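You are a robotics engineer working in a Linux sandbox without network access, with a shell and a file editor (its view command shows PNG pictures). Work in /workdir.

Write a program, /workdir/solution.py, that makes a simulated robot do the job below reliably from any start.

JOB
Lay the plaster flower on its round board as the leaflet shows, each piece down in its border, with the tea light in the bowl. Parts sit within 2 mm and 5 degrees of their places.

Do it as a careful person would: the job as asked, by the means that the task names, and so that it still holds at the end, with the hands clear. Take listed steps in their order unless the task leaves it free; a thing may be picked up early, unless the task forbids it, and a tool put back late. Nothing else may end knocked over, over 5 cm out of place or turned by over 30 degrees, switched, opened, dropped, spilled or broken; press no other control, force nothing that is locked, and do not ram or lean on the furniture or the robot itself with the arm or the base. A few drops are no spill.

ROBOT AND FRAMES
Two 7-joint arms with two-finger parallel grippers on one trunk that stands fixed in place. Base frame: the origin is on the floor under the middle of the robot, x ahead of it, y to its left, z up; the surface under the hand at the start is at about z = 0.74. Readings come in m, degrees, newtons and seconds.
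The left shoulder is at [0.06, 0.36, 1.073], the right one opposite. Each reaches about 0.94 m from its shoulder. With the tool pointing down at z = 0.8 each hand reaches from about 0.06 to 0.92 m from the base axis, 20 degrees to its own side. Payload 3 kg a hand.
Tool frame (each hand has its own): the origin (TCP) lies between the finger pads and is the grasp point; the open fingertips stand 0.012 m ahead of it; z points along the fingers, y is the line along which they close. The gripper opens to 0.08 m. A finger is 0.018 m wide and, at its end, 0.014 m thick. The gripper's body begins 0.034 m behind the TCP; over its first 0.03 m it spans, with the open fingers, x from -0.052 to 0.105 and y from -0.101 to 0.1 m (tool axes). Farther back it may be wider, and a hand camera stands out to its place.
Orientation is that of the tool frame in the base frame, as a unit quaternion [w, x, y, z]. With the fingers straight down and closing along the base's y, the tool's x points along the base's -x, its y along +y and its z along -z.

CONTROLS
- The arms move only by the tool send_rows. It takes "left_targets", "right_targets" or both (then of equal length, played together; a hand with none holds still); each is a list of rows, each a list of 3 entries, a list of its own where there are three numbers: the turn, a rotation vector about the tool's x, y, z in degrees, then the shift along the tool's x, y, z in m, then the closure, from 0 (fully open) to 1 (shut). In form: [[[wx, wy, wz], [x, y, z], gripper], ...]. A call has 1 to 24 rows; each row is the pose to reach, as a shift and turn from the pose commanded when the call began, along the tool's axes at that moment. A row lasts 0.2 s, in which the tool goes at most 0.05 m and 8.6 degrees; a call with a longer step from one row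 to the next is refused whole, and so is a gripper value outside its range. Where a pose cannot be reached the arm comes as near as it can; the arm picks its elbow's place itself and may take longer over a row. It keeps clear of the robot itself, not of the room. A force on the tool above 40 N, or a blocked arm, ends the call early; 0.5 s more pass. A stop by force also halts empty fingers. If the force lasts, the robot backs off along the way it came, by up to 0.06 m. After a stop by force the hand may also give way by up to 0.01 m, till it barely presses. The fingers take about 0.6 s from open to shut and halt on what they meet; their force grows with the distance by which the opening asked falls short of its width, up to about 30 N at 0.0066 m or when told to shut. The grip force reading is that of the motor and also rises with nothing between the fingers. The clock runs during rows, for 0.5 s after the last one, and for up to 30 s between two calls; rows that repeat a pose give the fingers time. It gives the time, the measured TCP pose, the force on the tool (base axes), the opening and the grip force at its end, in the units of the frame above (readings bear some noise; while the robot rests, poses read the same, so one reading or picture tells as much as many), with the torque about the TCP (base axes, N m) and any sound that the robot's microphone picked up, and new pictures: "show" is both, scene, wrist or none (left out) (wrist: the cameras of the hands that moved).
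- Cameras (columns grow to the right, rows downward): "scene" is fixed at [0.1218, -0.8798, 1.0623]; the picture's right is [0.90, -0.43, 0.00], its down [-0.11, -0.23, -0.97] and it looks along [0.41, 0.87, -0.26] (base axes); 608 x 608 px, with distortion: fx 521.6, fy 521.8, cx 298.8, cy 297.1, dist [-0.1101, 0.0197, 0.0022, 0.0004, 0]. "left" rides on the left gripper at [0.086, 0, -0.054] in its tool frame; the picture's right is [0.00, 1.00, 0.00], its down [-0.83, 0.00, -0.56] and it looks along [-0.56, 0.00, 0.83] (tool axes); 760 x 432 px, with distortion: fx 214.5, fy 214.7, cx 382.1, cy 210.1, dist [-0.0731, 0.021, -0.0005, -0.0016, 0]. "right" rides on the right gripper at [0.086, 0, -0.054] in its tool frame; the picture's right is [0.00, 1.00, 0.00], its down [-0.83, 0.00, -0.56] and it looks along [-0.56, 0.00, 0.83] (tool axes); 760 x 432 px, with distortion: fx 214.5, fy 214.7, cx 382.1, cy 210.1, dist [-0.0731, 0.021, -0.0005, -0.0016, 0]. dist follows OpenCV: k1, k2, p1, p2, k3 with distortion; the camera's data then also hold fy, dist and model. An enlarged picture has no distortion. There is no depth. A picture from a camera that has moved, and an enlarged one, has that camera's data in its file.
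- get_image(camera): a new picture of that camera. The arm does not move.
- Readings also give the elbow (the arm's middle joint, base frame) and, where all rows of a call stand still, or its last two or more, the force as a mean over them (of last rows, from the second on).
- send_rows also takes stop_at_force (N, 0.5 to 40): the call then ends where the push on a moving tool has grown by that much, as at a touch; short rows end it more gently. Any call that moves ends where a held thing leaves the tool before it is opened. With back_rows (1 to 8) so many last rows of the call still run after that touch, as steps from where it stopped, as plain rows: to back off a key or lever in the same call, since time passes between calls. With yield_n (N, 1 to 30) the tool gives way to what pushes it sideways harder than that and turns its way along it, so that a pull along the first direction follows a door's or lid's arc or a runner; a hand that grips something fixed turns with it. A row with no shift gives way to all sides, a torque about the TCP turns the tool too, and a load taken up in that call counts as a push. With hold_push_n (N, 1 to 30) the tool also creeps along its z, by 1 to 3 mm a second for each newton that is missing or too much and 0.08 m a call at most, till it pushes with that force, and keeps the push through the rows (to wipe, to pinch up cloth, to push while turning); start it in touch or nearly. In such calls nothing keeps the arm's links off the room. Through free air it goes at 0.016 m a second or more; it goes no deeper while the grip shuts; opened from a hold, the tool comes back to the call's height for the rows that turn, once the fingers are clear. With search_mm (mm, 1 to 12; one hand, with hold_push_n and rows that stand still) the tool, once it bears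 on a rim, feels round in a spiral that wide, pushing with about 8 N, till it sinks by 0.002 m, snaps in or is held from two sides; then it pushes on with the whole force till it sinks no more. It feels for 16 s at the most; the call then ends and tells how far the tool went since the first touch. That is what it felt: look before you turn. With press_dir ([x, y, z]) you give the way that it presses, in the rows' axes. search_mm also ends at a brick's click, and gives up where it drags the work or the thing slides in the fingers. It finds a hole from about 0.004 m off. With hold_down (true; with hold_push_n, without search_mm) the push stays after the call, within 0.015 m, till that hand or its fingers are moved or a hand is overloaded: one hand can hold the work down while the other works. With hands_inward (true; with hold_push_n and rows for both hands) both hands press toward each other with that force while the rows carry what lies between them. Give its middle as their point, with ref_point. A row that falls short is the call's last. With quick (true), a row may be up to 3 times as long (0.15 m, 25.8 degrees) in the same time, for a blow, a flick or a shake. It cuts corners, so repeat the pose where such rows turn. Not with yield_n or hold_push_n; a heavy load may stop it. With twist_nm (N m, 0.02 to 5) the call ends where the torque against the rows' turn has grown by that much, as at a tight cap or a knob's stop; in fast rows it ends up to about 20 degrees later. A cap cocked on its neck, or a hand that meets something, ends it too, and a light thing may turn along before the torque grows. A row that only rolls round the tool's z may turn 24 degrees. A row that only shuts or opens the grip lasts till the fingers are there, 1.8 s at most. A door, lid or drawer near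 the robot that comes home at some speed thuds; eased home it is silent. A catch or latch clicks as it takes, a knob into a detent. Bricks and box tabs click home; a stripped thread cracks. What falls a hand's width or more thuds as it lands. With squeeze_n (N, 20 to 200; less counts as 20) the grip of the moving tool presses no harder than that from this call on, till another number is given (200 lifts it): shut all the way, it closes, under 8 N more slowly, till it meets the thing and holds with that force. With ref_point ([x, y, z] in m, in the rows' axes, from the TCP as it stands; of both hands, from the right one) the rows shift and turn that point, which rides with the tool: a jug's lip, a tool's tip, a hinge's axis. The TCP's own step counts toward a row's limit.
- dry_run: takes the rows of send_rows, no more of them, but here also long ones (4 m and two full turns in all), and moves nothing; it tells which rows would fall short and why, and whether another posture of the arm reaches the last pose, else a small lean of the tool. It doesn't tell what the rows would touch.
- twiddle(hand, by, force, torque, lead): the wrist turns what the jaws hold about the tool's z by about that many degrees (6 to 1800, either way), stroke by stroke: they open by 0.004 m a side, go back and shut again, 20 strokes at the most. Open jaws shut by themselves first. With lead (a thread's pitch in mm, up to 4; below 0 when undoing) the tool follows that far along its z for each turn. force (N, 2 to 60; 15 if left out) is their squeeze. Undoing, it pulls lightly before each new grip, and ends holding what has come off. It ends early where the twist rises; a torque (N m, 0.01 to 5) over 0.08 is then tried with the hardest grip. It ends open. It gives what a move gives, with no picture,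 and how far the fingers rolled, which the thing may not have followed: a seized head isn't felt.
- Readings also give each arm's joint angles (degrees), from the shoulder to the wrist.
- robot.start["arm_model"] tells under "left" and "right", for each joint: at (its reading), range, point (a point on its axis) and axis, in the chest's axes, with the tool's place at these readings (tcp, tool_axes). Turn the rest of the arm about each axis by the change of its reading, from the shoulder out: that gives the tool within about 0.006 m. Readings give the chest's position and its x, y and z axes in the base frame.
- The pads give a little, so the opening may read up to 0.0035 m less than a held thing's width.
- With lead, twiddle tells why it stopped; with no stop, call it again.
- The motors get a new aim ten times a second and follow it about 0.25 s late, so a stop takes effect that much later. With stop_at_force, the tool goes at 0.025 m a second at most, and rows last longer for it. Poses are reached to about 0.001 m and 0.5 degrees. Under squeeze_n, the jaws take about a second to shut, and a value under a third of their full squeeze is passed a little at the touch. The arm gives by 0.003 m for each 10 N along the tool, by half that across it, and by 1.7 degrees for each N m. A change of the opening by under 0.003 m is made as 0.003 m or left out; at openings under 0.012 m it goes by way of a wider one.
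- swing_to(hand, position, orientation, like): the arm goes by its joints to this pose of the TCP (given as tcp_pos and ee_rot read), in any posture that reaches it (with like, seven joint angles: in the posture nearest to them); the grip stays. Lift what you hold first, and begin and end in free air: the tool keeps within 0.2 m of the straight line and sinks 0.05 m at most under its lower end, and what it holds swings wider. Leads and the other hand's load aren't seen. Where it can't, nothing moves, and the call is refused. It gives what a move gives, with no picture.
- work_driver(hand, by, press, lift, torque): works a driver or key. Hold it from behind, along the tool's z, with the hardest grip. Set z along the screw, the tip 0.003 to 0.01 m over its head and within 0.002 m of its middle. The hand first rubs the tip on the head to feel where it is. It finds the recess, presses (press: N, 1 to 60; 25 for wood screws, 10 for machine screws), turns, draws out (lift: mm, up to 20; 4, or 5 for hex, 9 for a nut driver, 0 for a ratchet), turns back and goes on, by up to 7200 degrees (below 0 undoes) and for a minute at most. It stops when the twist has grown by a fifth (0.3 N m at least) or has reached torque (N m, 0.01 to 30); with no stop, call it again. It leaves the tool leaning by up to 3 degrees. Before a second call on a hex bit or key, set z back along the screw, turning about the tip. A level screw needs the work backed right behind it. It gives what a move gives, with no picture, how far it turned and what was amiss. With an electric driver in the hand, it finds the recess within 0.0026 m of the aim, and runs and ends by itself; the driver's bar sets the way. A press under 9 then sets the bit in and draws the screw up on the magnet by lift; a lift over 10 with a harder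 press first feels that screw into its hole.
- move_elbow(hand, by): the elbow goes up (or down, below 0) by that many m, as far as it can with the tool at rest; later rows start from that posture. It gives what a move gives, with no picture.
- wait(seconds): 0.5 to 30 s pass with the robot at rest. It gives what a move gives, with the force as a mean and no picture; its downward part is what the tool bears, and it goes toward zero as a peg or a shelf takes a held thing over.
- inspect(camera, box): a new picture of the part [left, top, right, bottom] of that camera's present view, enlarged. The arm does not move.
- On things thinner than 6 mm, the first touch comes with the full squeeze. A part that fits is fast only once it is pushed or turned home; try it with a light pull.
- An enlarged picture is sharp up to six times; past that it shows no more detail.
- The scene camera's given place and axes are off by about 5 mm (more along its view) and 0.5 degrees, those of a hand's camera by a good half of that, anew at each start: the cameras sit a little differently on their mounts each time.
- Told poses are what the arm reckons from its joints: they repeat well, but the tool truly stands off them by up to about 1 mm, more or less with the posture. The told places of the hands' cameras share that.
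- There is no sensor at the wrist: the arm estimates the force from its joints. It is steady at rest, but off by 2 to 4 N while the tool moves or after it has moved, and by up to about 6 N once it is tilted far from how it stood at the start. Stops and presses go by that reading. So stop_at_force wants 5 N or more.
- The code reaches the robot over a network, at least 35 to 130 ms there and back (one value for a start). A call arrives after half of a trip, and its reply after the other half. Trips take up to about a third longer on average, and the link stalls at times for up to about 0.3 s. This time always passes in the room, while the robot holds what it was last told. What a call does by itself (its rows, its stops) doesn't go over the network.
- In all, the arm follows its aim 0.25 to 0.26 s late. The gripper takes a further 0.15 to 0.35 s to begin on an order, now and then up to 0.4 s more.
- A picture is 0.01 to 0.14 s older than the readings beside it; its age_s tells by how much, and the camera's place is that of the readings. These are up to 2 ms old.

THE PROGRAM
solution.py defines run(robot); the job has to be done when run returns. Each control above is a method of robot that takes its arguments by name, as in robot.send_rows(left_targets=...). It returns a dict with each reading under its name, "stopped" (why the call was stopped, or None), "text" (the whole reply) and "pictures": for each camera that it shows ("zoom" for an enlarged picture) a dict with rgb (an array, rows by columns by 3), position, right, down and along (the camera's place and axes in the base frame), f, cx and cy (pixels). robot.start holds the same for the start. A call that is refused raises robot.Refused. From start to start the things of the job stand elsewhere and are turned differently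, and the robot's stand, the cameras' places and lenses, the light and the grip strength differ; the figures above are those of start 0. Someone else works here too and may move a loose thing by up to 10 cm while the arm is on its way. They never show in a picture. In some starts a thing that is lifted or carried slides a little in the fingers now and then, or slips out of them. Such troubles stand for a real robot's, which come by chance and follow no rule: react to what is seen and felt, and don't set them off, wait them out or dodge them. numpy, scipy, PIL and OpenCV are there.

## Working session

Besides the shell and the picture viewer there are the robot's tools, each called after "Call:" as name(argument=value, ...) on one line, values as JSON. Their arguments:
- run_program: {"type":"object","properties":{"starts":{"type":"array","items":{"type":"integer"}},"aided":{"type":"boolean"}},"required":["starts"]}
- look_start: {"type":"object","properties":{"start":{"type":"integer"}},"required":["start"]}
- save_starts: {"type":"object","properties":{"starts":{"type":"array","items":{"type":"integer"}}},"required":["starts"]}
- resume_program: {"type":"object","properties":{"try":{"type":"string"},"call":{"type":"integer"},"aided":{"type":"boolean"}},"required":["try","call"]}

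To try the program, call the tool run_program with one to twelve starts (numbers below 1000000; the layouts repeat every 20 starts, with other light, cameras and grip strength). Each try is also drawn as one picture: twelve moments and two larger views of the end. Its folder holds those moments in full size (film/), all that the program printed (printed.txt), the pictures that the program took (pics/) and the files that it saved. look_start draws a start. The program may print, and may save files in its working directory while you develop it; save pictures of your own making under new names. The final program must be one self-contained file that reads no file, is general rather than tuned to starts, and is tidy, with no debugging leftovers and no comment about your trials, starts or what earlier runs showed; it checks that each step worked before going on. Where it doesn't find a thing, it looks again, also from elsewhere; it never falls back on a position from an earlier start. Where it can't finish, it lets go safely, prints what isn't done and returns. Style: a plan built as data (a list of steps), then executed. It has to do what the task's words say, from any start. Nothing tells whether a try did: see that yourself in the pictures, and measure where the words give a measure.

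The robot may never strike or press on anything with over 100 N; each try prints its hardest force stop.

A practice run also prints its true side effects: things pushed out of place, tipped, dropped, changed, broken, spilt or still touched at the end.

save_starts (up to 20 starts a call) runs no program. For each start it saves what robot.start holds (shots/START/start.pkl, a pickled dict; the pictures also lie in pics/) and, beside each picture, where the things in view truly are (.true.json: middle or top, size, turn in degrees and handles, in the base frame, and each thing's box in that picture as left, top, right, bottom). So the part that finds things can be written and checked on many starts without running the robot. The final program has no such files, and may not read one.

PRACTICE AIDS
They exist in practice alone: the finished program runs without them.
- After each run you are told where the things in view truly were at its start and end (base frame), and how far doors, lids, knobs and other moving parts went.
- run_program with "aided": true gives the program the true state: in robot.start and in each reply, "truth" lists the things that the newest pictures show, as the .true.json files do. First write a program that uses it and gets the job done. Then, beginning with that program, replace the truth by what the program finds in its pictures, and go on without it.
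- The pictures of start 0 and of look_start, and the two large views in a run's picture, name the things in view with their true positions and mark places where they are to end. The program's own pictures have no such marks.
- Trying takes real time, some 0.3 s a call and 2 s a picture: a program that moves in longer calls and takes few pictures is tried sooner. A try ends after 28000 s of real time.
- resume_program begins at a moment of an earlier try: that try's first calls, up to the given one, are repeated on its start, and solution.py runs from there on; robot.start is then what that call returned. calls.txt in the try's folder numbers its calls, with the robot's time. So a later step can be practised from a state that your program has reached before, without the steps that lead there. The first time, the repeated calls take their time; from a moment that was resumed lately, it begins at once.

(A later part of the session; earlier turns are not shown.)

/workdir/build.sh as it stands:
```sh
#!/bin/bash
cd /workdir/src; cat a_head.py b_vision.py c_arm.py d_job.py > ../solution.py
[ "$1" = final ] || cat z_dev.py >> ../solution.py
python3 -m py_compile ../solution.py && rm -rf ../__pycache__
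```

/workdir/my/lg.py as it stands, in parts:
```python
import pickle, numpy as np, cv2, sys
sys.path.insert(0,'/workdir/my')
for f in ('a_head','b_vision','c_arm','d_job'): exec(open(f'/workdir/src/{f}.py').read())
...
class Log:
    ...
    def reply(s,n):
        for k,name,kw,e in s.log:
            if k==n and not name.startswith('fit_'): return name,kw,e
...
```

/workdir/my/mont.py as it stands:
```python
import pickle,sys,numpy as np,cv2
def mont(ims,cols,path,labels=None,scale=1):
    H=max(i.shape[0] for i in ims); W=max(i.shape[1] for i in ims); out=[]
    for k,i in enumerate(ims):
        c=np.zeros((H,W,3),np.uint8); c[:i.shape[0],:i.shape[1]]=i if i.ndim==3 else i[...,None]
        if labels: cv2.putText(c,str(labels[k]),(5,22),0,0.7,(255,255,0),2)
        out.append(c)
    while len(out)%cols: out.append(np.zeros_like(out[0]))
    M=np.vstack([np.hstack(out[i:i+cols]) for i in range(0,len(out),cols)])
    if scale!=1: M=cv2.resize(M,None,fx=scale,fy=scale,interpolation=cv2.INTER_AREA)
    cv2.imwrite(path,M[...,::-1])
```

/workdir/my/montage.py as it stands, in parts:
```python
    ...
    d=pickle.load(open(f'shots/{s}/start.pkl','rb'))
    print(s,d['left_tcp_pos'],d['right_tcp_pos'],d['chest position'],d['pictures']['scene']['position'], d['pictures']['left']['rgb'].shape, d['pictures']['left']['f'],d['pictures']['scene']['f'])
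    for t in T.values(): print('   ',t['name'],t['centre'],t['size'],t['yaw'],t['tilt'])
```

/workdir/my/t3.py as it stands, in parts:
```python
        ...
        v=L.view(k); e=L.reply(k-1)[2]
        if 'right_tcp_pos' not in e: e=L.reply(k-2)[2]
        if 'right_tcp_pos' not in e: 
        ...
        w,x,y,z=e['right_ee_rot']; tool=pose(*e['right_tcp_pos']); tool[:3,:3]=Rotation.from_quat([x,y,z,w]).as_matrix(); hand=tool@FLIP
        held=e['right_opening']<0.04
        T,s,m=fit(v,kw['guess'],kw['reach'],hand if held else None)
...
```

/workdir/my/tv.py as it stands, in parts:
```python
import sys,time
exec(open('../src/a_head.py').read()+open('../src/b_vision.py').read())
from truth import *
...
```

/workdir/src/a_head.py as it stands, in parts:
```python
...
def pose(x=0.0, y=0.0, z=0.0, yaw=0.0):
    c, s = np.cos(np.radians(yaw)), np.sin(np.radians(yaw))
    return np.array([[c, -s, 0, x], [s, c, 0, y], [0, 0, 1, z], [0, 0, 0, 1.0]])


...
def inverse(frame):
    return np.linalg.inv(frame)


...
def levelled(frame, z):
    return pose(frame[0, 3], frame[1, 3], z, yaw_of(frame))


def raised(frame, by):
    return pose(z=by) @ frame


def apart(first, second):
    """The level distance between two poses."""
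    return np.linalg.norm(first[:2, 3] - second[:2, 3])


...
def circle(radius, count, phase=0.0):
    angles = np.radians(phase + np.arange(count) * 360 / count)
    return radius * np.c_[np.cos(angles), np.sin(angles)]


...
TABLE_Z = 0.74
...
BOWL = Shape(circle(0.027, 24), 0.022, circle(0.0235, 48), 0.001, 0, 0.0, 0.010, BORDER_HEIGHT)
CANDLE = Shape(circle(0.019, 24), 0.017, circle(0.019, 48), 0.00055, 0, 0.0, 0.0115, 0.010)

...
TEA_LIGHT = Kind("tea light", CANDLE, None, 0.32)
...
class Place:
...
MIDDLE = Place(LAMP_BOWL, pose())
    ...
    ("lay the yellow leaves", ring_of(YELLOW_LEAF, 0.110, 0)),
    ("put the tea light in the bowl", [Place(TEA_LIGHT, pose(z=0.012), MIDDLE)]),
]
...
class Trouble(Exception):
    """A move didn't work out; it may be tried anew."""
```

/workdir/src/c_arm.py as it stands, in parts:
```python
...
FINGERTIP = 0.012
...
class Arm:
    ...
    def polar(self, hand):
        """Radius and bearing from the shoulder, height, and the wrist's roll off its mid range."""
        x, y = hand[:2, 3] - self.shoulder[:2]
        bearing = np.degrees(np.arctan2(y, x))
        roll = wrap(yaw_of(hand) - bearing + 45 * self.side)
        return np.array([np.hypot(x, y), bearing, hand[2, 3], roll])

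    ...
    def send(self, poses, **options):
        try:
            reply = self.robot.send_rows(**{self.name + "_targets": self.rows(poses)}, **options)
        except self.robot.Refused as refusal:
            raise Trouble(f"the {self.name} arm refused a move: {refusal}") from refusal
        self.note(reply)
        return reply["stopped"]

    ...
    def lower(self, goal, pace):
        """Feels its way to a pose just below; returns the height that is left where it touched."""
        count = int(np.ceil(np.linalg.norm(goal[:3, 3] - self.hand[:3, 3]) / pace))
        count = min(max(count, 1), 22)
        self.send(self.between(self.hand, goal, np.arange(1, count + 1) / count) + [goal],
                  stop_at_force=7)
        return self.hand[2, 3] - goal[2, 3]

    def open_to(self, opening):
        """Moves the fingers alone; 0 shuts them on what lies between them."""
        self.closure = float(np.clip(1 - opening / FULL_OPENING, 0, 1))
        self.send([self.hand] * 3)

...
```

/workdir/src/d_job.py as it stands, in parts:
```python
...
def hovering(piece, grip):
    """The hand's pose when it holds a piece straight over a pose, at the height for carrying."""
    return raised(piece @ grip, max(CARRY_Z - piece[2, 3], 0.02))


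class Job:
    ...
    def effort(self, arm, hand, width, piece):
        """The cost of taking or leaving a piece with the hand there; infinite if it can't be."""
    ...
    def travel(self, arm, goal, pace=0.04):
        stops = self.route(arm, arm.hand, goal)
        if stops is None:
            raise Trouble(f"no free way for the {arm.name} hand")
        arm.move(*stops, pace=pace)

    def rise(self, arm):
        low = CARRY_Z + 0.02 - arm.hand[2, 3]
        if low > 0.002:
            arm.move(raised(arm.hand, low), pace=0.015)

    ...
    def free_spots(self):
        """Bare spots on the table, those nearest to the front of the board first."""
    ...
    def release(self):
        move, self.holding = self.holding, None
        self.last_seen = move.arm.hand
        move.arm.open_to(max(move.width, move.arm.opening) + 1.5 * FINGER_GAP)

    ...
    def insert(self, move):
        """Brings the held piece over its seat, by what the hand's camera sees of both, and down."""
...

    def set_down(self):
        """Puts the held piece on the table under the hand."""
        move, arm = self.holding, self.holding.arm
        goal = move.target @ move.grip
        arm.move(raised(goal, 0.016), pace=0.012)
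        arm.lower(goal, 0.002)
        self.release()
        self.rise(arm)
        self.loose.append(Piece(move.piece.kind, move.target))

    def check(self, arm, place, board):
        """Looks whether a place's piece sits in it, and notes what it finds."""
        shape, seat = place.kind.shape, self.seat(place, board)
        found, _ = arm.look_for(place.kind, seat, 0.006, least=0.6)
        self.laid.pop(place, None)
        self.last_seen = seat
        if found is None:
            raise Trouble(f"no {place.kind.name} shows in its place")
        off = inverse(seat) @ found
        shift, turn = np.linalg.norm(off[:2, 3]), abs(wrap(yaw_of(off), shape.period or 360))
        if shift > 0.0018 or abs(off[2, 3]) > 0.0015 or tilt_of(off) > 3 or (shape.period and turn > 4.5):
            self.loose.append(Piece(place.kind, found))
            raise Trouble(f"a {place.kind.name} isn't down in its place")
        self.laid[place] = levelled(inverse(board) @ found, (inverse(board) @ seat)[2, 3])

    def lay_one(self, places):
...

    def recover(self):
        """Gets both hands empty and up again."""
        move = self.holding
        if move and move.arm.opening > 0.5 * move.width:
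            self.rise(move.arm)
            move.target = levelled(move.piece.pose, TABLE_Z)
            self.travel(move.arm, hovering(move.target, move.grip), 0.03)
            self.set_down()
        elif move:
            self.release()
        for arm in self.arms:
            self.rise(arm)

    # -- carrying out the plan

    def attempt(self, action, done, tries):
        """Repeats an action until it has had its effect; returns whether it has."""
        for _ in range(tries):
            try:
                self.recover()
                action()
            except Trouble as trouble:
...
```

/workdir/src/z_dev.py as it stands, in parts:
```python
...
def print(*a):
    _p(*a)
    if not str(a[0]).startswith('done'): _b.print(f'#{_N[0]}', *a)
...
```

```bash
cd /workdir; awk '/^   #(9[0-9]|1[0-3][0-9]) |^trying/' runs/005_start21/dev.txt | cut -c1-210 | head -50; echo; grep -n -B6 -A12 "#345 " runs/005_start21/dev.txt | cut -c1-210; tail -22 runs/005_start21/dev.txt | cut -c1-250
```

```text
   #91 t=122.5 lower: left 0.37 mm force [-0.5, 0.7, -1.0] joints [11.9, 37.0, 27.3, 121.5, -35.2, 28.3, -85.9]
   #92 t=124.1 open_to: 47.0 -> 46.7 force 0.1
   #94 t=126.1 see_board: [410.31 -53.13 752.45] yaw 119.17 tilt 0.03 n=25
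   #95 t=126.1 look_for: pink petal [477.12 -16.15 752.29] yaw 29.41 tilt 0.25
   #95 t=126.1 check: CHECK pink petal [ 0.36 -0.27 -0.  ] yaw 0.24 tilt 0.00
   #96 t=126.1 choose: left pink petal cost 0.64 direct from [380.04 167.57 740.  ] yaw -127.84 tilt 0.00 to [345.05 -14.19 752.  ] yaw 149.17 tilt 0.00 grip [ 2.  0. 20.] yaw 0.00 tilt 0.00
   #98 t=129.3 look_for: pink petal [380.8  166.67 739.69] yaw -127.86 tilt 0.35
   #100 t=133.4 lower: left 0.20 mm force [-0.9, 0.7, 0.1] joints [9.1, 20.5, 12.8, 154.9, -41.7, 6.6, -65.3]
   #101 t=135.0 open_to: 0.0 -> 36.7 force 30.6
   #102 t=136.7 STOPPED stopped in row 5 (left hand): the held thing left the tool; the commanded pose is now the measured one
trying again: the left arm was stopped: stopped in row 5 (left hand): the held thing left the tool; the commanded pose is now the measured one
   #103 t=138.3 open_to: 47.0 -> 47.1 force 0.1
   #107 t=144.1 look_for: pink petal [383.08 159.06 738.99] yaw -128.45 tilt 0.43
   #107 t=144.1 scan: left 12 loose, tubs [[0.82, 0.47]]
   #108 t=144.1 choose: left pink petal cost 0.64 direct from [382.71 159.29 740.  ] yaw -128.45 tilt 0.00 to [345.05 -14.19 752.  ] yaw 149.17 tilt 0.00 grip [ 2.  0. 20.] yaw 0.00 tilt 0.00
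   #110 t=148.9 look_for: pink petal [382.64 158.96 739.62] yaw -128.54 tilt 0.40
   #112 t=152.9 lower: left -0.30 mm force [-0.8, 0.0, 1.0] joints [8.1, 21.1, 14.4, 153.8, -43.4, 7.3, -64.0]
   #113 t=154.5 open_to: 0.0 -> 36.7 force 30.6
   #114 t=156.1 STOPPED stopped in row 7 (left hand): the held thing left the tool; the commanded pose is now the measured one
trying again: the left arm was stopped: stopped in row 7 (left hand): the held thing left the tool; the commanded pose is now the measured one
   #115 t=157.7 open_to: 47.0 -> 47.3 force 0.0
   #118 t=161.7 look_for: pink petal [380.59 153.26 738.9 ] yaw -131.59 tilt 0.20
   #118 t=161.7 scan: left 12 loose, tubs [[0.82, 0.47]]
   #119 t=161.7 choose: left pink petal cost 0.63 direct from [380.22 153.51 740.  ] yaw -131.59 tilt 0.00 to [345.05 -14.19 752.  ] yaw 149.17 tilt 0.00 grip [ 2.  0. 20.] yaw 0.00 tilt 0.00
   #121 t=166.6 look_for: pink petal [380.09 153.44 739.59] yaw -131.74 tilt 0.29
   #123 t=170.6 lower: left 0.40 mm force [-1.4, 1.6, 0.4] joints [6.6, 21.4, 16.6, 153.4, -45.6, 8.3, -64.6]
   #124 t=172.7 open_to: 0.0 -> 36.7 force 31.0
   #127 t=178.5 see_board: [410.68 -52.41 751.91] yaw 119.18 tilt 0.01 n=21
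   #128 t=178.5 look_for: pink petal [345.2  -13.39 784.33] yaw 146.70 tilt 2.33
   #128 t=178.5 see_held: grip [ 3.12  0.21 21.06] [0.12 2.47] yaw 2.92 off [ 0.28 -0.76 32.33] yaw -2.47 tilt 2.33
   #130 t=180.9 see_board: [410.76 -52.49 752.06] yaw 119.21 tilt 0.05 n=18
   #131 t=180.9 look_for: pink petal [345.91 -13.43 762.4 ] yaw 148.64 tilt 0.15
   #131 t=180.9 see_held: grip [ 3.05  0.23 21.09] [0.08 2.57] yaw 2.99 off [-0.41 -0.29 10.48] yaw -0.55 tilt 0.14
   #133 t=185.3 lower: left 0.02 mm force [-0.2, 0.2, -0.2] joints [7.8, 31.3, 36.9, 138.4, -56.2, 22.7, -113.7]
   #134 t=186.7 open_to: 47.0 -> 46.6 force 0.1
   #136 t=188.7 see_board: [410.47 -52.4  752.08] yaw 119.13 tilt 0.04 n=29
   #137 t=188.7 look_for: pink petal [345.67 -13.37 751.97] yaw 149.65 tilt 0.16
   #137 t=188.7 check: CHECK pink petal [-0.35 -0.26 -0.  ] yaw 0.52 tilt 0.00
   #138 t=188.7 choose: left pink petal cost 1.13 direct from [308.06 307.3  740.  ] yaw -75.02 tilt 0.00 to [ 409.32 -128.39  752.  ] yaw -90.87 tilt 0.00 grip [ 2.  0. 20.] yaw 0.00 tilt 0.00
trying again: a tea light isn't where it was
trying again: a tea light isn't down in its place
trying again: a tea light isn't down in its place
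trying again: a tea light isn't down in its place
trying again: a tea light isn't down in its place
trying again: a tea light isn't down in its place
trying again: a tea light isn't down in its place
trying again: the tea light won't go in
trying again: the right arm fell short
trying again: the right arm fell short

254-   #337 t=487.5 open_to: 38.0 -> 37.7 force 0.0
255-   #339 t=489.5 see_board: [409.43 -53.47 751.71] yaw 119.16 tilt 0.29 n=15
256-   #340 t=489.5 look_for: yellow leaf [519.13 -54.66 750.92] yaw -0.62 tilt 0.08
257-   #340 t=489.5 check: CHECK yellow leaf [-0.29  0.42 -0.  ] yaw 0.22 tilt 0.00
258-done: lay the yellow leaves
259-   #343 t=497.5 choose: right tea light cost 0.03 direct from [ 427.27 -293.21  740.  ] yaw -0.00 tilt 0.00 to [408.95 -53.46 764.  ] yaw 29.16 tilt 0.00 grip [ 0.   0.  23.5] yaw 60.00 tilt 0.00
260:   #345 t=500.8 look_for: tea light None
261-trying again: a tea light isn't where it was
262-   #348 t=503.7 look_for: tea light [ 343.13 -260.55  740.78] yaw 0.00 tilt 0.27
263-   #348 t=503.7 scan: right 1 loose, tubs [[0.82, 0.47]]
264-   #349 t=503.7 choose: right tea light cost 0.07 direct from [ 343.21 -260.41  740.  ] yaw 0.00 tilt 0.00 to [408.95 -53.46 764.  ] yaw 29.16 tilt 0.00 grip [ 0.   0.  23.5] yaw 60.00 tilt 0.00
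265-   #351 t=508.2 look_for: tea light [ 342.9  -259.61  740.7 ] yaw 0.00 tilt 0.03
266-   #353 t=512.2 lower: left -0.30 mm force [-0.2, 0.1, 3.1] joints [16.3, 15.0, -6.8, 167.4, -38.6, -2.9, -11.9]
267-   #354 t=513.6 open_to: 0.0 -> 36.4 force 31.5
268-   #357 t=518.8 see_board: [410.65 -52.27 751.96] yaw 119.24 tilt 0.04 n=25
269-   #358 t=518.8 look_for: tea light [410.03 -53.01 785.64] yaw 29.02 tilt 0.91
270-   #358 t=518.8 see_held: grip [-0.24  0.23 23.07] [0.01 0.59] yaw 60.00 off [ 1.16 -0.13 21.64] yaw -0.14 tilt 0.91
271-   #360 t=520.9 see_board: [411.04 -52.42 751.92] yaw 119.36 tilt 0.08 n=23
272-   #361 t=520.9 look_for: tea light [410.25 -52.8  778.23] yaw 29.18 tilt 0.36
   #552 t=764.0 look_for: tea light [410.34 -52.48 778.63] yaw 119.66 tilt 0.39
   #552 t=764.0 see_held: grip [-0.1   0.48 24.26] [-0.22  0.8 ] yaw -29.99 off [ 0.02 -0.03 14.56] yaw 0.30 tilt 0.42
   #554 t=769.1 STOPPED stopped in row 12 (right hand): the force on the tool changed by as much as was asked; the commanded pose now lies on the row's line, as far along as the tool got
   #554 t=769.1 lower: left 2.30 mm force [-0.5, 0.4, 3.3] joints [9.7, 23.5, 26.6, 141.0, -32.3, 20.7, -24.7]
the tea light met its border; aiming anew
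   #556 t=770.9 see_board: [410.71 -52.4  752.  ] yaw 119.37 tilt 0.04 n=24
   #557 t=770.9 look_for: tea light [410.22 -52.37 777.96] yaw 119.67 tilt 0.34
   #557 t=770.9 see_held: grip [-0.07  0.47 24.24] [-0.22  0.81] yaw -29.99 off [ 0.27  0.21 13.83] yaw 0.24 tilt 0.28
   #559 t=775.8 STOPPED stopped in row 11 (right hand): the force on the tool changed by as much as was asked; the commanded pose now lies on the row's line, as far along as the tool got
   #559 t=775.8 lower: left 2.37 mm force [0.0, 0.1, 3.8] joints [9.8, 23.6, 26.8, 140.6, -31.7, 21.7, -24.6]
the tea light met its border; aiming anew
   #561 t=777.6 see_board: [410.73 -52.37 752.08] yaw 119.35 tilt 0.07 n=25
   #562 t=777.6 look_for: tea light [410.03 -52.04 777.66] yaw 119.18 tilt 0.46
   #562 t=777.6 see_held: grip [-0.06  0.46 24.24] [-0.21  0.92] yaw -29.99 off [ 0.42 -0.02 13.67] yaw -0.19 tilt 0.41
   #564 t=782.5 STOPPED stopped in row 11 (right hand): the force on the tool changed by as much as was asked; the commanded pose now lies on the row's line, as far along as the tool got
   #564 t=782.5 lower: left 2.28 mm force [0.9, -0.6, 3.4] joints [9.8, 23.6, 26.8, 140.6, -31.8, 21.7, -24.7]
the tea light met its border; aiming anew
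trying again: the tea light won't go in
trying again: the right arm fell short
trying again: the right arm fell short
not done: put the tea light in the bowl; take the hands clear
cpu 39.64431375
```

```bash
cd /workdir && grep -n -B4 -A32 "#314 " runs/005_start22/dev.txt | cut -c1-210; grep -h "lower: left" runs/005_start2[123]/dev.txt | awk '$5>0.9{print $5}' | tr '\n' ' '; python3 - <<'E'
import sys; sys.path.insert(0,'/workdir/my')
from lg import *
L=Log('005_start21')
for n in (101,102,103,114,115,565,566,567,568,569):
    r=L.reply(n); print(n,r[0],len(list(r[1].values())[0]) if r[0]=='send_rows' else '', {k:v for k,v in r[2].items() if k in('stopped','time','left_opening','right_opening','right_tcp_pos','left_tcp_pos')}); 
    if n in(102,568): print(r[2]['text'])
E
```

```text
235-   #310 t=449.4 look_for: yellow leaf [310.99  52.2  751.85] yaw 174.37 tilt 0.14
236-   #310 t=449.4 check: CHECK yellow leaf [ 0.18 -0.04  0.  ] yaw 0.10 tilt 0.00
237-done: lay the yellow leaves
238-   #312 t=454.6 choose: right tea light cost 0.06 direct from [ 582.56 -384.99  740.  ] yaw 0.00 tilt 0.00 to [420.47  41.25 764.  ] yaw 54.27 tilt 0.00 grip [ 0.   0.  23.5] yaw 30.00 tilt 0.00
239:   #314 t=457.9 look_for: tea light None
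240-trying again: a tea light isn't where it was
241-   #317 t=460.5 look_for: tea light [ 509.6  -432.76  741.08] yaw -0.00 tilt 0.00
242-   #317 t=460.5 scan: right 1 loose, tubs [[0.82, 0.57]]
243-   #318 t=460.5 choose: right tea light cost 0.04 direct from [ 509.76 -432.96  740.  ] yaw -0.00 tilt 0.00 to [420.47  41.25 764.  ] yaw 54.27 tilt 0.00 grip [ 0.   0.  23.5] yaw 30.00 tilt 0.00
244-   #320 t=464.2 look_for: tea light [ 509.58 -432.65  740.94] yaw 0.00 tilt 0.12
245-   #322 t=468.2 lower: left 0.30 mm force [-0.5, -1.9, 2.1] joints [32.5, 30.7, -33.3, 139.8, 50.3, 21.1, -74.9]
246-   #323 t=469.8 open_to: 0.0 -> 36.2 force 19.9
247-   #326 t=477.1 see_board: [421.24  40.13 751.65] yaw 54.41 tilt 0.05 n=27
248-   #327 t=477.1 look_for: tea light [420.84  42.36 787.28] yaw 54.32 tilt 0.78
249-   #327 t=477.1 see_held: grip [-0.88 -0.2  24.03] [-0.1   0.61] yaw 30.00 off [ 1.12  0.35 23.28] yaw 0.05 tilt 0.78
250-   #329 t=479.2 see_board: [421.38  40.13 751.96] yaw 54.27 tilt 0.10 n=26
251-   #330 t=479.2 look_for: tea light [421.62  40.13 777.63] yaw 54.16 tilt 0.32
252-   #330 t=479.2 see_held: grip [-0.79 -0.17 23.97] [-0.12  0.52] yaw 30.00 off [ 0.26 -0.47 13.98] yaw -0.25 tilt 0.29
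253-   #332 t=484.4 lower: left 2.07 mm force [-2.8, -1.4, 6.1] joints [74.1, 30.6, -23.6, 127.2, 25.8, 27.0, -54.7]
254-the tea light met its border; aiming anew
255-   #334 t=486.2 see_board: [421.33  39.87 751.82] yaw 54.28 tilt 0.03 n=24
256-   #335 t=486.2 look_for: tea light [421.17  39.65 775.43] yaw 54.17 tilt 0.47
257-   #335 t=486.2 see_held: grip [-0.72 -0.14 23.97] [-0.09  0.94] yaw 30.00 off [-0.47 -0.3  11.47] yaw -0.11 tilt 0.42
258-   #337 t=491.3 lower: left 2.41 mm force [-0.8, -2.0, 5.2] joints [74.1, 30.7, -23.6, 127.0, 25.2, 27.5, -53.5]
259-the tea light met its border; aiming anew
260-   #339 t=493.1 see_board: [421.34  40.21 751.94] yaw 54.31 tilt 0.05 n=25
261-   #340 t=493.1 look_for: tea light [421.88  39.89 775.1 ] yaw 54.16 tilt 0.42
262-   #340 t=493.1 see_held: grip [-0.67 -0.12 24.  ] [-0.05  1.3 ] yaw 30.00 off [ 0.35 -0.6  11.29] yaw -0.11 tilt 0.41
263-   #342 t=498.1 STOPPED stopped in row 11 (right hand): the force on the tool changed by as much as was asked; the commanded pose now lies on the row's line, as far along as the tool got
264-   #342 t=498.1 lower: left 2.06 mm force [-1.0, -2.0, 1.6] joints [75.2, 31.0, -24.7, 126.7, 25.9, 28.2, -54.3]
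265-the tea light met its border; aiming anew
266-   #344 t=499.9 see_board: [421.18  40.27 751.76] yaw 54.45 tilt 0.12 n=26
267-   #345 t=499.9 look_for: tea light [420.79  40.96 777.66] yaw 54.16 tilt 0.45
268-   #345 t=499.9 see_held: grip [-0.64  0.07 23.94] [-0.03  1.57] yaw 30.00 off [ 0.29  0.73 13.72] yaw -0.15 tilt 0.43
269-   #347 t=505.0 STOPPED stopped in row 12 (right hand): the force on the tool changed by as much as was asked; the commanded pose now lies on the row's line, as far along as the tool got
270-   #347 t=505.0 lower: left 2.20 mm force [-0.9, -0.8, 1.7] joints [74.8, 30.8, -24.4, 126.9, 25.4, 28.0, -54.0]
271-the tea light met its border; aiming anew
2.30 2.34 2.14 2.15 1.92 2.10 2.00 1.84 2.06 2.12 2.23 2.39 1.95 2.57 1.88 2.08 2.29 1.98 2.03 2.29 2.30 2.37 2.28 2.07 2.41 2.06 2.20 2.15 2.29 2.23 2.16 2.54 2.07 2.09 2.23 2.28 2.22 2.10 2.18 2.17 2.23 2.36 2.19 2.36 2.13 2.43 2.23 2.32 2.21 2.02 1.99 1.93 2.04 2.33 1.77 1.00 2.31 1.95 2.25 2.09 1.98 2.06 2.01 1.89 2.00 2.24 2.31 2.05 2.12 1.94 2.18 1.93 1.95 1.96 2.16 2.39 2.02 2.08 1.82 101 send_rows 3 {'stopped': None, 'time': 135.0, 'left_tcp_pos': [0.3796, 0.1651, 0.7602], 'left_opening': 0.0367, 'right_tcp_pos': [0.3803, -0.5204, 1.0395], 'right_opening': 0.0801}
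102 send_rows 8 {'stopped': 'stopped in row 5 (left hand): the held thing left the tool; the commanded pose is now the measured one', 'time': 136.7, 'left_tcp_pos': [0.3797, 0.1652, 0.8004], 'left_opening': 0.0, 'right_tcp_pos': [0.3802, -0.5204, 1.0395], 'right_opening': 0.0801}
time: 136.7
left_tcp_pos: [0.3797, 0.1652, 0.8004]
left_ee_rot: [-0.001, 0.898, 0.439, 0.002]
left_ft_force: [-0.6, 0.3, 0.4]
left_torque: [-0.24, 0.08, -0.12]
left_opening: 0.0
left_gripper_force: 24.4
left_joint angles: [-2.7, 11.9, 27.5, 158.5, -28.0, 12.2, -76.1]
left_elbow: [0.198, 0.3279, 1.367]
right_tcp_pos: [0.3802, -0.5204, 1.0395]
right_ee_rot: [-0.13, 0.0, 0.992, -0.002]
right_ft_force: [1.6, -0.2, 0.4]
right_torque: [0.09, 0.18, 0.0]
right_opening: 0.0801
right_gripper_force: 0.0
right_joint angles: [-21.1, -23.0, -2.4, 145.3, -7.3, 71.6, -20.0]
right_elbow: [0.014, -0.3459, 1.396]
left joints allow a turn about the tool's z of: [160.0, -260.0]
chest position: [-0.0001, -0.0002, 1.073]
chest axes: [[1.0, 0.0, 0.0001], [0.0, 1.0, 0.0], [-0.0001, 0.0, 1.0]]
stopped in row 5 (left hand): the held thing left the tool; the commanded pose is now the measured one
103 send_rows 3 {'stopped': None, 'time': 138.3, 'left_tcp_pos': [0.3797, 0.1653, 0.8003], 'left_opening': 0.0471, 'right_tcp_pos': [0.3803, -0.5205, 1.0395], 'right_opening': 0.0801}
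114 send_rows 8 {'stopped': 'stopped in row 7 (left hand): the held thing left the tool; the commanded pose is now the measured one', 'time': 156.1, 'left_tcp_pos': [0.3826, 0.1579, 0.8051], 'left_opening': 0.019, 'right_tcp_pos': [0.3803, -0.5204, 1.0395], 'right_opening': 0.0801}
115 send_rows 3 {'stopped': None, 'time': 157.7, 'left_tcp_pos': [0.3825, 0.1579, 0.8049], 'left_opening': 0.0473, 'right_tcp_pos': [0.3803, -0.5205, 1.0395], 'right_opening': 0.0801}
565 send_rows 6 {'stopped': None, 'time': 784.3, 'left_tcp_pos': [0.3801, 0.5199, 1.0394], 'left_opening': 0.0377, 'right_tcp_pos': [0.41, -0.0532, 0.8024], 'right_opening': 0.0359}
566 send_rows 6 {'stopped': None, 'time': 786.1, 'left_tcp_pos': [0.3801, 0.5198, 1.0394], 'left_opening': 0.0377, 'right_tcp_pos': [0.4099, -0.053, 0.8046], 'right_opening': 0.0359}
567 send_rows 6 {'stopped': None, 'time': 787.9, 'left_tcp_pos': [0.3801, 0.5198, 1.0394], 'left_opening': 0.0377, 'right_tcp_pos': [0.4099, -0.0541, 0.8092], 'right_opening': 0.0359}
568 send_rows 7 {'stopped': None, 'time': 789.9, 'left_tcp_pos': [0.3797, 0.5198, 1.0396], 'left_opening': 0.0377, 'right_tcp_pos': [0.4098, -0.0522, 0.7896], 'right_opening': 0.036}
time: 789.9
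left_tcp_pos: [0.3797, 0.5198, 1.0396]
left_ee_rot: [-0.133, 0.0, 0.991, 0.002]
left_ft_force: [0.0, -0.1, -0.8]
left_mean force: [-0.11, 0.0, -0.62]
left_torque: [-0.07, 0.24, 0.1]
left_opening: 0.0377
left_gripper_force: 0.0
left_joint angles: [97.3, 40.0, -125.9, 144.2, 22.2, 76.3, -47.6]
left_elbow: [0.105, 0.1869, 1.346]
right_tcp_pos: [0.4098, -0.0522, 0.7896]
right_ee_rot: [0.0, -0.703, 0.711, -0.005]
right_ft_force: [-3.8, -5.2, 28.9]
right_mean force: [-4.29, -5.68, 29.19]
right_torque: [-0.02, 0.32, 0.18]
right_opening: 0.036
right_gripper_force: 31.0
right_joint angles: [10.0, 23.7, 26.3, 141.0, -32.3, 20.5, -24.4]
right_elbow: [0.245, -0.29, 1.3329]
right joints allow a turn about the tool's z of: [210.0, -210.0]
chest position: [-0.0004, -0.0003, 1.073]
chest axes: [[1.0, 0.0, 0.0004], [0.0, 1.0, 0.0001], [-0.0004, -0.0001, 1.0]]
569 send_rows 6 {'stopped': None, 'time': 791.6, 'left_tcp_pos': [0.3801, 0.5198, 1.0394], 'left_opening': 0.0377, 'right_tcp_pos': [0.4093, -0.0531, 0.7959], 'right_opening': 0.0359}
```

```bash
cd /workdir && python3 - <<'E'
p='src/a_head.py'; s=open(p).read()
s=s.replace("0.00055, 0, 0.0, 0.0115, 0.010)","0.00055, 0, 0.0, 0.0102, 0.008)").replace("circle(0.019, 24), 0.017,","circle(0.019, 24), 0.0174,")
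s=s.replace("Place(TEA_LIGHT, pose(z=0.012), MIDDLE)","Place(TEA_LIGHT, pose(z=0.014), MIDDLE)")
open(p,'w').write(s)
p='src/d_job.py'; s=open(p).read()
a=s.index('    def set_down(self):'); b=s.index('    def check(self')
s=s[:a]+'''    def set_down(self):
        """Puts the held piece on the table under the hand."""
        move, arm = self.holding, self.holding.arm
        arm.lower(raised(move.target @ move.grip, -0.001), 0.004)
        self.release()
        self.rise(arm)

    def put_aside(self):
        """Carries the held piece to the handiest bare spot, to be taken anew there."""
        move, arm = self.holding, self.holding.arm
        move.grip = levelled(move.grip, max(move.grip[2, 3], FINGERTIP + 0.004))
        roll = arm.polar(arm.hand)[3]
        options = []
        for spot, share in product(self.free_spots(), (1, 0.5, 0)):
            hand = pose(*spot[:2], TABLE_Z + move.grip[2, 3], arm.polar(pose(*spot))[1] + share * roll - 45 * arm.side)
            options.append((self.effort(arm, hand, move.width, None) + 5 * apart(hand, arm.hand) - 0.1 * share, hand))
        cost, hand = min(options, key=lambda option: option[0], default=(np.inf, None))
        if cost == np.inf:
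            raise Trouble(f"there is no room to put the {move.piece.kind.name} down")
        move.target = hand @ inverse(move.grip)
        self.rise(arm)
        self.travel(arm, hovering(move.target, move.grip), 0.03)
        self.set_down()

'''+s[b:]
a=s.index('    def recover(self):'); b=s.index('    # -- carrying out the plan')
s=s[:a]+'''    def recover(self):
        """Gets both hands empty and up again."""
        if self.holding:
            arm = self.holding.arm
            arm.open_to(0)
            if arm.opening > 0.01:
                self.put_aside()
            else:
                self.release()
        for arm in self.arms:
            self.rise(arm)

'''+s[b:]
open(p,'w').write(s)
p='src/b_vision.py'; s=open(p).read()
open(p,'w').write(s)
E
./build.sh
```

```text
(no output)
```

Call:
run_program(starts=[27,36,37,24,26,29])

```text
start 27: the program ran to its end; ended at 475 s after 316 calls; force stops 0; side effects: none; picture: runs/006_start27/film.png
truly, at the start (base frame, m): flower board middle [0.715, -0.046, 0.749], turned -179.0 degrees; pink plaster petal middle [0.505, 0.133, 0.749], turned 119.0 degrees; orange plaster petal middle [0.514, -0.425, 0.749], turned 103.0 degrees; pink plaster petal middle [0.668, 0.42, 0.749], turned -46.0 degrees; orange plaster petal middle [0.561, -0.247, 0.749], turned -100.0 degrees; pink plaster petal middle [0.592, 0.215, 0.749], turned -2.0 degrees; orange plaster petal middle [0.775, -0.324, 0.749], turned -25.0 degrees; green plaster leaf middle [0.731, -0.246, 0.749], turned -172.0 degrees; yellow plaster leaf middle [0.851, 0.198, 0.749], turned -120.0 degrees; green plaster leaf middle [0.803, -0.396, 0.749], turned 74.0 degrees; yellow plaster leaf middle [0.514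, 0.221, 0.749], turned -18.0 degrees; green plaster leaf middle [0.71, -0.461, 0.749], turned 41.0 degrees; yellow plaster leaf middle [0.505, 0.028, 0.749], turned -40.0 degrees; lamp bowl middle [0.674, 0.172, 0.751], turned 175.0 degrees; tea light middle [0.873, -0.554, 0.749], turned 4.0 degrees
truly, at the end (base frame, m): flower board middle [0.715, -0.046, 0.749], turned -179.0 degrees; pink plaster petal middle [0.75, 0.016, 0.761], turned 61.0 degrees; orange plaster petal middle [0.679, 0.014, 0.761], turned 121.0 degrees; pink plaster petal middle [0.645, -0.048, 0.761], turned -179.0 degrees; orange plaster petal middle [0.681, -0.108, 0.761], turned -119.0 degrees; pink plaster petal middle [0.752, -0.107, 0.761], turned -59.0 degrees; orange plaster petal middle [0.786, -0.045, 0.761], turned 1.0 degrees; green plaster leaf middle [0.811, -0.1, 0.761], turned 150.0 degrees; yellow plaster leaf middle [0.851, 0.198, 0.749], turned -120.0 degrees; green plaster leaf middle [0.714, 0.063, 0.761], turned 91.0 degrees; yellow plaster leaf middle [0.619, 0.008, 0.761], turned -29.0 degrees; green plaster leaf middle [0.62, -0.103, 0.761], turned 31.0 degrees; yellow plaster leaf middle [0.717, -0.157, 0.761], turned -89.0 degrees; lamp bowl middle [0.715, -0.046, 0.763], turned 160.0 degrees; tea light middle [0.873, -0.554, 0.749], turned 4.0 degrees
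#66 trying again: the left arm was stopped: stopped in row 5 (left hand): the held thing left the tool; the commanded pose is now the measured one
#173 trying again: a orange petal isn't where it was
#315 trying again: no hand can get at a yellow leaf
#315 trying again: no hand can get at a yellow leaf
#315 trying again: no hand can get at a yellow leaf
#315 trying again: no hand can get at a yellow leaf
#315 trying again: no hand can get at a yellow leaf
#315 trying again: no hand can get at a yellow leaf
#315 trying again: no hand can get at a yellow leaf
#315 trying again: no hand can get at a yellow leaf
#315 trying again: no hand can get at a yellow leaf
#315 trying again: no hand can get at a yellow leaf
#315 trying again: no hand can get at a yellow leaf
#315 trying again: no hand can get at a yellow leaf
#315 trying again: no hand can get at a yellow leaf
#315 trying again: no hand can get at a yellow leaf
#315 trying again: no hand can get at a yellow leaf
#315 trying again: no hand can get at a yellow leaf
#316 not done: lay the yellow leaves; put the tea light in the bowl; take the hands clear

start 36: the program ran to its end; ended at 493 s after 336 calls; force stops 0; side effects: none; picture: runs/006_start36/film.png
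truly, at the start (base frame, m): flower board middle [0.628, -0.046, 0.749], turned -3.0 degrees; pink plaster petal middle [0.465, 0.245, 0.749], turned -83.0 degrees; orange plaster petal middle [0.729, -0.276, 0.749], turned 106.0 degrees; pink plaster petal middle [0.679, 0.471, 0.749], turned -115.0 degrees; orange plaster petal middle [0.548, -0.33, 0.749], turned -76.0 degrees; pink plaster petal middle [0.695, 0.218, 0.749], turned -101.0 degrees; orange plaster petal middle [0.533, -0.453, 0.749], turned 58.0 degrees; green plaster leaf middle [0.785, -0.53, 0.749], turned -97.0 degrees; yellow plaster leaf middle [0.454, 0.168, 0.749], turned -133.0 degrees; green plaster leaf middle [0.672, -0.525, 0.749], turned 85.0 degrees; yellow plaster leaf middle [0.533, 0.188, 0.749], turned -150.0 degrees; green plaster leaf middle [0.665, -0.363, 0.749], turned 86.0 degrees; yellow plaster leaf middle [0.555, 0.349, 0.749], turned -89.0 degrees; lamp bowl middle [0.822, 0.292, 0.751], turned -35.0 degrees; tea light middle [0.797, -0.346, 0.749], turned 25.0 degrees
truly, at the end (base frame, m): flower board middle [0.627, -0.046, 0.749], turned -3.0 degrees; pink plaster petal middle [0.698, -0.05, 0.761], turned -4.0 degrees; orange plaster petal middle [0.558, -0.041, 0.761], turned 177.0 degrees; pink plaster petal middle [0.596, 0.018, 0.761], turned 117.0 degrees; orange plaster petal middle [0.659, -0.109, 0.761], turned -63.0 degrees; pink plaster petal middle [0.589, -0.104, 0.761], turned -123.0 degrees; orange plaster petal middle [0.666, 0.014, 0.761], turned 57.0 degrees; green plaster leaf middle [0.725, 0.004, 0.761], turned -153.0 degrees; yellow plaster leaf middle [0.53, -0.094, 0.761], turned -154.0 degrees; green plaster leaf middle [0.536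, 0.014, 0.761], turned 147.0 degrees; yellow plaster leaf middle [0.719, -0.106, 0.761], turned 147.0 degrees; green plaster leaf middle [0.621, -0.156, 0.761], turned 87.0 degrees; yellow plaster leaf middle [0.634, 0.064, 0.761], turned -94.0 degrees; lamp bowl middle [0.628, -0.046, 0.763], turned -83.0 degrees; tea light middle [0.628, -0.047, 0.775], turned 67.0 degrees

start 37: the program ran to its end; ended at 559 s after 390 calls; force stops 0; side effects: none; picture: runs/006_start37/film.png
truly, at the start (base frame, m): flower board middle [0.644, 0.048, 0.749], turned -91.0 degrees; pink plaster petal middle [0.525, 0.255, 0.749], turned 4.0 degrees; orange plaster petal middle [0.542, -0.272, 0.749], turned 172.0 degrees; pink plaster petal middle [0.653, 0.264, 0.749], turned -129.0 degrees; orange plaster petal middle [0.452, -0.215, 0.749], turned -16.0 degrees; pink plaster petal middle [0.755, 0.264, 0.749], turned 100.0 degrees; orange plaster petal middle [0.626, -0.435, 0.749], turned -90.0 degrees; green plaster leaf middle [0.866, -0.235, 0.749], turned -129.0 degrees; yellow plaster leaf middle [0.548, 0.338, 0.749], turned 85.0 degrees; green plaster leaf middle [0.455, -0.377, 0.749], turned -110.0 degrees; yellow plaster leaf middle [0.804, 0.365, 0.749], turned 63.0 degrees; green plaster leaf middle [0.722, -0.221, 0.749], turned -174.0 degrees; yellow plaster leaf middle [0.56, 0.439, 0.749], turned 6.0 degrees; lamp bowl middle [0.671, 0.492, 0.751], turned -118.0 degrees; tea light middle [0.702, -0.335, 0.749], turned -84.0 degrees; leaflet middle [0.932, 0.056, 0.873], turned -84.0 degrees
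truly, at the end (base frame, m): flower board middle [0.644, 0.047, 0.749], turned -91.0 degrees; pink plaster petal middle [0.706, 0.081, 0.761], turned 29.0 degrees; orange plaster petal middle [0.581, 0.013, 0.761], turned -151.0 degrees; pink plaster petal middle [0.643, -0.023, 0.761], turned -91.0 degrees; orange plaster petal middle [0.645, 0.118, 0.761], turned 89.0 degrees; pink plaster petal middle [0.583, 0.084, 0.761], turned 149.0 degrees; orange plaster petal middle [0.704, 0.01, 0.761], turned -31.0 degrees; green plaster leaf middle [0.702, 0.142, 0.761], turned -121.0 degrees; yellow plaster leaf middle [0.587, -0.047, 0.761], turned 59.0 degrees; green plaster leaf middle [0.697, -0.05, 0.761], turned -61.0 degrees; yellow plaster leaf middle [0.591, 0.145, 0.761], turned 119.0 degrees; green plaster leaf middle [0.533, 0.05, 0.761], turned 179.0 degrees; yellow plaster leaf middle [0.753, 0.045, 0.761], turned -2.0 degrees; lamp bowl middle [0.643, 0.047, 0.763], turned -180.0 degrees; tea light middle [0.643, 0.046, 0.775], turned -62.0 degrees
#341 trying again: the yellow leaf doesn't show between the fingers

start 24: the program ran to its end; ended at 516 s after 359 calls; force stops 0; side effects: none; picture: runs/006_start24/film.png
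truly, at the start (base frame, m): flower board middle [0.427, 0.043, 0.749], turned -91.0 degrees; pink plaster petal middle [0.331, 0.326, 0.749], turned -105.0 degrees; orange plaster petal middle [0.564, -0.277, 0.749], turned 129.0 degrees; pink plaster petal middle [0.455, 0.466, 0.749], turned -2.0 degrees; orange plaster petal middle [0.431, -0.249, 0.749], turned -120.0 degrees; pink plaster petal middle [0.433, 0.255, 0.749], turned 135.0 degrees; orange plaster petal middle [0.573, -0.185, 0.749], turned 74.0 degrees; green plaster leaf middle [0.33, -0.163, 0.749], turned -72.0 degrees; yellow plaster leaf middle [0.288, 0.246, 0.749], turned -11.0 degrees; green plaster leaf middle [0.372, -0.319, 0.749], turned -169.0 degrees; yellow plaster leaf middle [0.418, 0.343, 0.749], turned -29.0 degrees; green plaster leaf middle [0.415, -0.159, 0.749], turned 11.0 degrees; yellow plaster leaf middle [0.564, 0.306, 0.749], turned 1.0 degrees; lamp bowl middle [0.3, 0.494, 0.751], turned 40.0 degrees; tea light middle [0.348, -0.382, 0.749], turned -130.0 degrees; leaflet middle [0.734, 0.021, 0.873], turned -93.0 degrees
truly, at the end (base frame, m): flower board middle [0.427, 0.043, 0.749], turned -91.0 degrees; pink plaster petal middle [0.426, -0.028, 0.761], turned -91.0 degrees; orange plaster petal middle [0.365, 0.009, 0.761], turned -151.0 degrees; pink plaster petal middle [0.488, 0.078, 0.761], turned 29.0 degrees; orange plaster petal middle [0.488, 0.006, 0.761], turned -31.0 degrees; pink plaster petal middle [0.366, 0.079, 0.761], turned 149.0 degrees; orange plaster petal middle [0.428, 0.114, 0.761], turned 89.0 degrees; green plaster leaf middle [0.481, -0.054, 0.761], turned -60.0 degrees; yellow plaster leaf middle [0.536, 0.041, 0.761],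 turned -1.0 degrees; green plaster leaf middle [0.483, 0.137, 0.761], turned -121.0 degrees; yellow plaster leaf middle [0.37, -0.051, 0.761], turned -120.0 degrees; green plaster leaf middle [0.316, 0.044, 0.761], turned -1.0 degrees; yellow plaster leaf middle [0.373, 0.139, 0.761], turned -61.0 degrees; lamp bowl middle [0.428, 0.042, 0.763], turned -20.0 degrees; tea light middle [0.427, 0.042, 0.775], turned -55.0 degrees

start 26: the program ran to its end; ended at 488 s after 344 calls; force stops 0; side effects: none; picture: runs/006_start26/film.png
truly, at the start (base frame, m): flower board middle [0.457, -0.106, 0.749], turned -92.0 degrees; pink plaster petal middle [0.364, 0.144, 0.749], turned -64.0 degrees; orange plaster petal middle [0.493, -0.326, 0.749], turned -150.0 degrees; pink plaster petal middle [0.613, 0.142, 0.749], turned 92.0 degrees; orange plaster petal middle [0.401, -0.366, 0.749], turned -1.0 degrees; pink plaster petal middle [0.445, 0.16, 0.749], turned 93.0 degrees; orange plaster petal middle [0.492, -0.504, 0.749], turned -86.0 degrees; green plaster leaf middle [0.681, -0.372, 0.749], turned -168.0 degrees; yellow plaster leaf middle [0.532, 0.18, 0.749], turned 22.0 degrees; green plaster leaf middle [0.321, -0.407, 0.749], turned -43.0 degrees; yellow plaster leaf middle [0.487, 0.265, 0.749], turned -107.0 degrees; green plaster leaf middle [0.578, -0.329, 0.749], turned 89.0 degrees; yellow plaster leaf middle [0.668, 0.236, 0.749], turned 54.0 degrees; lamp bowl middle [0.388, 0.378, 0.751], turned -86.0 degrees; tea light middle [0.6, -0.451, 0.749], turned -2.0 degrees; leaflet middle [0.777, -0.111, 0.873], turned -82.0 degrees
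truly, at the end (base frame, m): flower board middle [0.457, -0.106, 0.749], turned -92.0 degrees; pink plaster petal middle [0.455, -0.177, 0.761], turned -92.0 degrees; orange plaster petal middle [0.395, -0.139, 0.761], turned -152.0 degrees; pink plaster petal middle [0.52, -0.072, 0.761], turned 28.0 degrees; orange plaster petal middle [0.46, -0.035, 0.761], turned 88.0 degrees; pink plaster petal middle [0.397, -0.068, 0.761], turned 148.0 degrees; orange plaster petal middle [0.518, -0.144, 0.761], turned -32.0 degrees; green plaster leaf middle [0.515, -0.013, 0.761], turned -122.0 degrees; yellow plaster leaf middle [0.567, -0.109, 0.761], turned -2.0 degrees; green plaster leaf middle [0.347, -0.103, 0.761], turned -1.0 degrees; yellow plaster leaf middle [0.4, -0.199, 0.761], turned -122.0 degrees; green plaster leaf middle [0.51, -0.203, 0.761], turned 118.0 degrees; yellow plaster leaf middle [0.405, -0.009, 0.761], turned -62.0 degrees; lamp bowl middle [0.457, -0.107, 0.763], turned -148.0 degrees; tea light middle [0.456, -0.107, 0.775], turned 26.0 degrees
#138 trying again: a orange petal isn't where it was

start 29: the program ran to its end; ended at 478 s after 336 calls; force stops 0; side effects: none; picture: runs/006_start29/film.png
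truly, at the start (base frame, m): flower board middle [0.431, -0.108, 0.749], turned -86.0 degrees; pink plaster petal middle [0.296, 0.106, 0.749], turned 5.0 degrees; orange plaster petal middle [0.479, -0.336, 0.749], turned -175.0 degrees; pink plaster petal middle [0.259, 0.203, 0.749], turned -67.0 degrees; orange plaster petal middle [0.223, 0.017, 0.749], turned -90.0 degrees; pink plaster petal middle [0.422, 0.111, 0.749], turned 121.0 degrees; orange plaster petal middle [0.421, -0.489, 0.749], turned 81.0 degrees; green plaster leaf middle [0.281, -0.346, 0.749], turned 30.0 degrees; yellow plaster leaf middle [0.417, 0.243, 0.749], turned -19.0 degrees; green plaster leaf middle [0.316, -0.546, 0.749], turned -55.0 degrees; yellow plaster leaf middle [0.339, 0.223, 0.749], turned 121.0 degrees; green plaster leaf middle [0.525, -0.475, 0.749], turned 111.0 degrees; yellow plaster leaf middle [0.581, 0.304, 0.749], turned -110.0 degrees; lamp bowl middle [0.505, 0.172, 0.751], turned -176.0 degrees; tea light middle [0.362, -0.33, 0.749], turned -70.0 degrees; leaflet middle [0.767, -0.235, 0.873], turned -83.0 degrees
truly, at the end (base frame, m): flower board middle [0.431, -0.108, 0.749], turned -86.0 degrees; pink plaster petal middle [0.49, -0.068, 0.761], turned 34.0 degrees; orange plaster petal middle [0.372, -0.149, 0.761], turned -146.0 degrees; pink plaster petal middle [0.436, -0.179, 0.761], turned -86.0 degrees; orange plaster petal middle [0.494, -0.139, 0.761], turned -26.0 degrees; pink plaster petal middle [0.367, -0.077, 0.761], turned 155.0 degrees; orange plaster petal middle [0.426, -0.038, 0.761], turned 95.0 degrees; green plaster leaf middle [0.479, -0.008, 0.761], turned 64.0 degrees; yellow plaster leaf middle [0.369, -0.017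, 0.761], turned -56.0 degrees; green plaster leaf middle [0.321, -0.117, 0.761], turned 4.0 degrees; yellow plaster leaf middle [0.383, -0.207, 0.761], turned 64.0 degrees; green plaster leaf middle [0.494, -0.199, 0.761], turned 124.0 degrees; yellow plaster leaf middle [0.54, -0.1, 0.761], turned -176.0 degrees; lamp bowl middle [0.432, -0.109, 0.763], turned 143.0 degrees; tea light middle [0.431, -0.109, 0.775], turned -21.0 degrees
```

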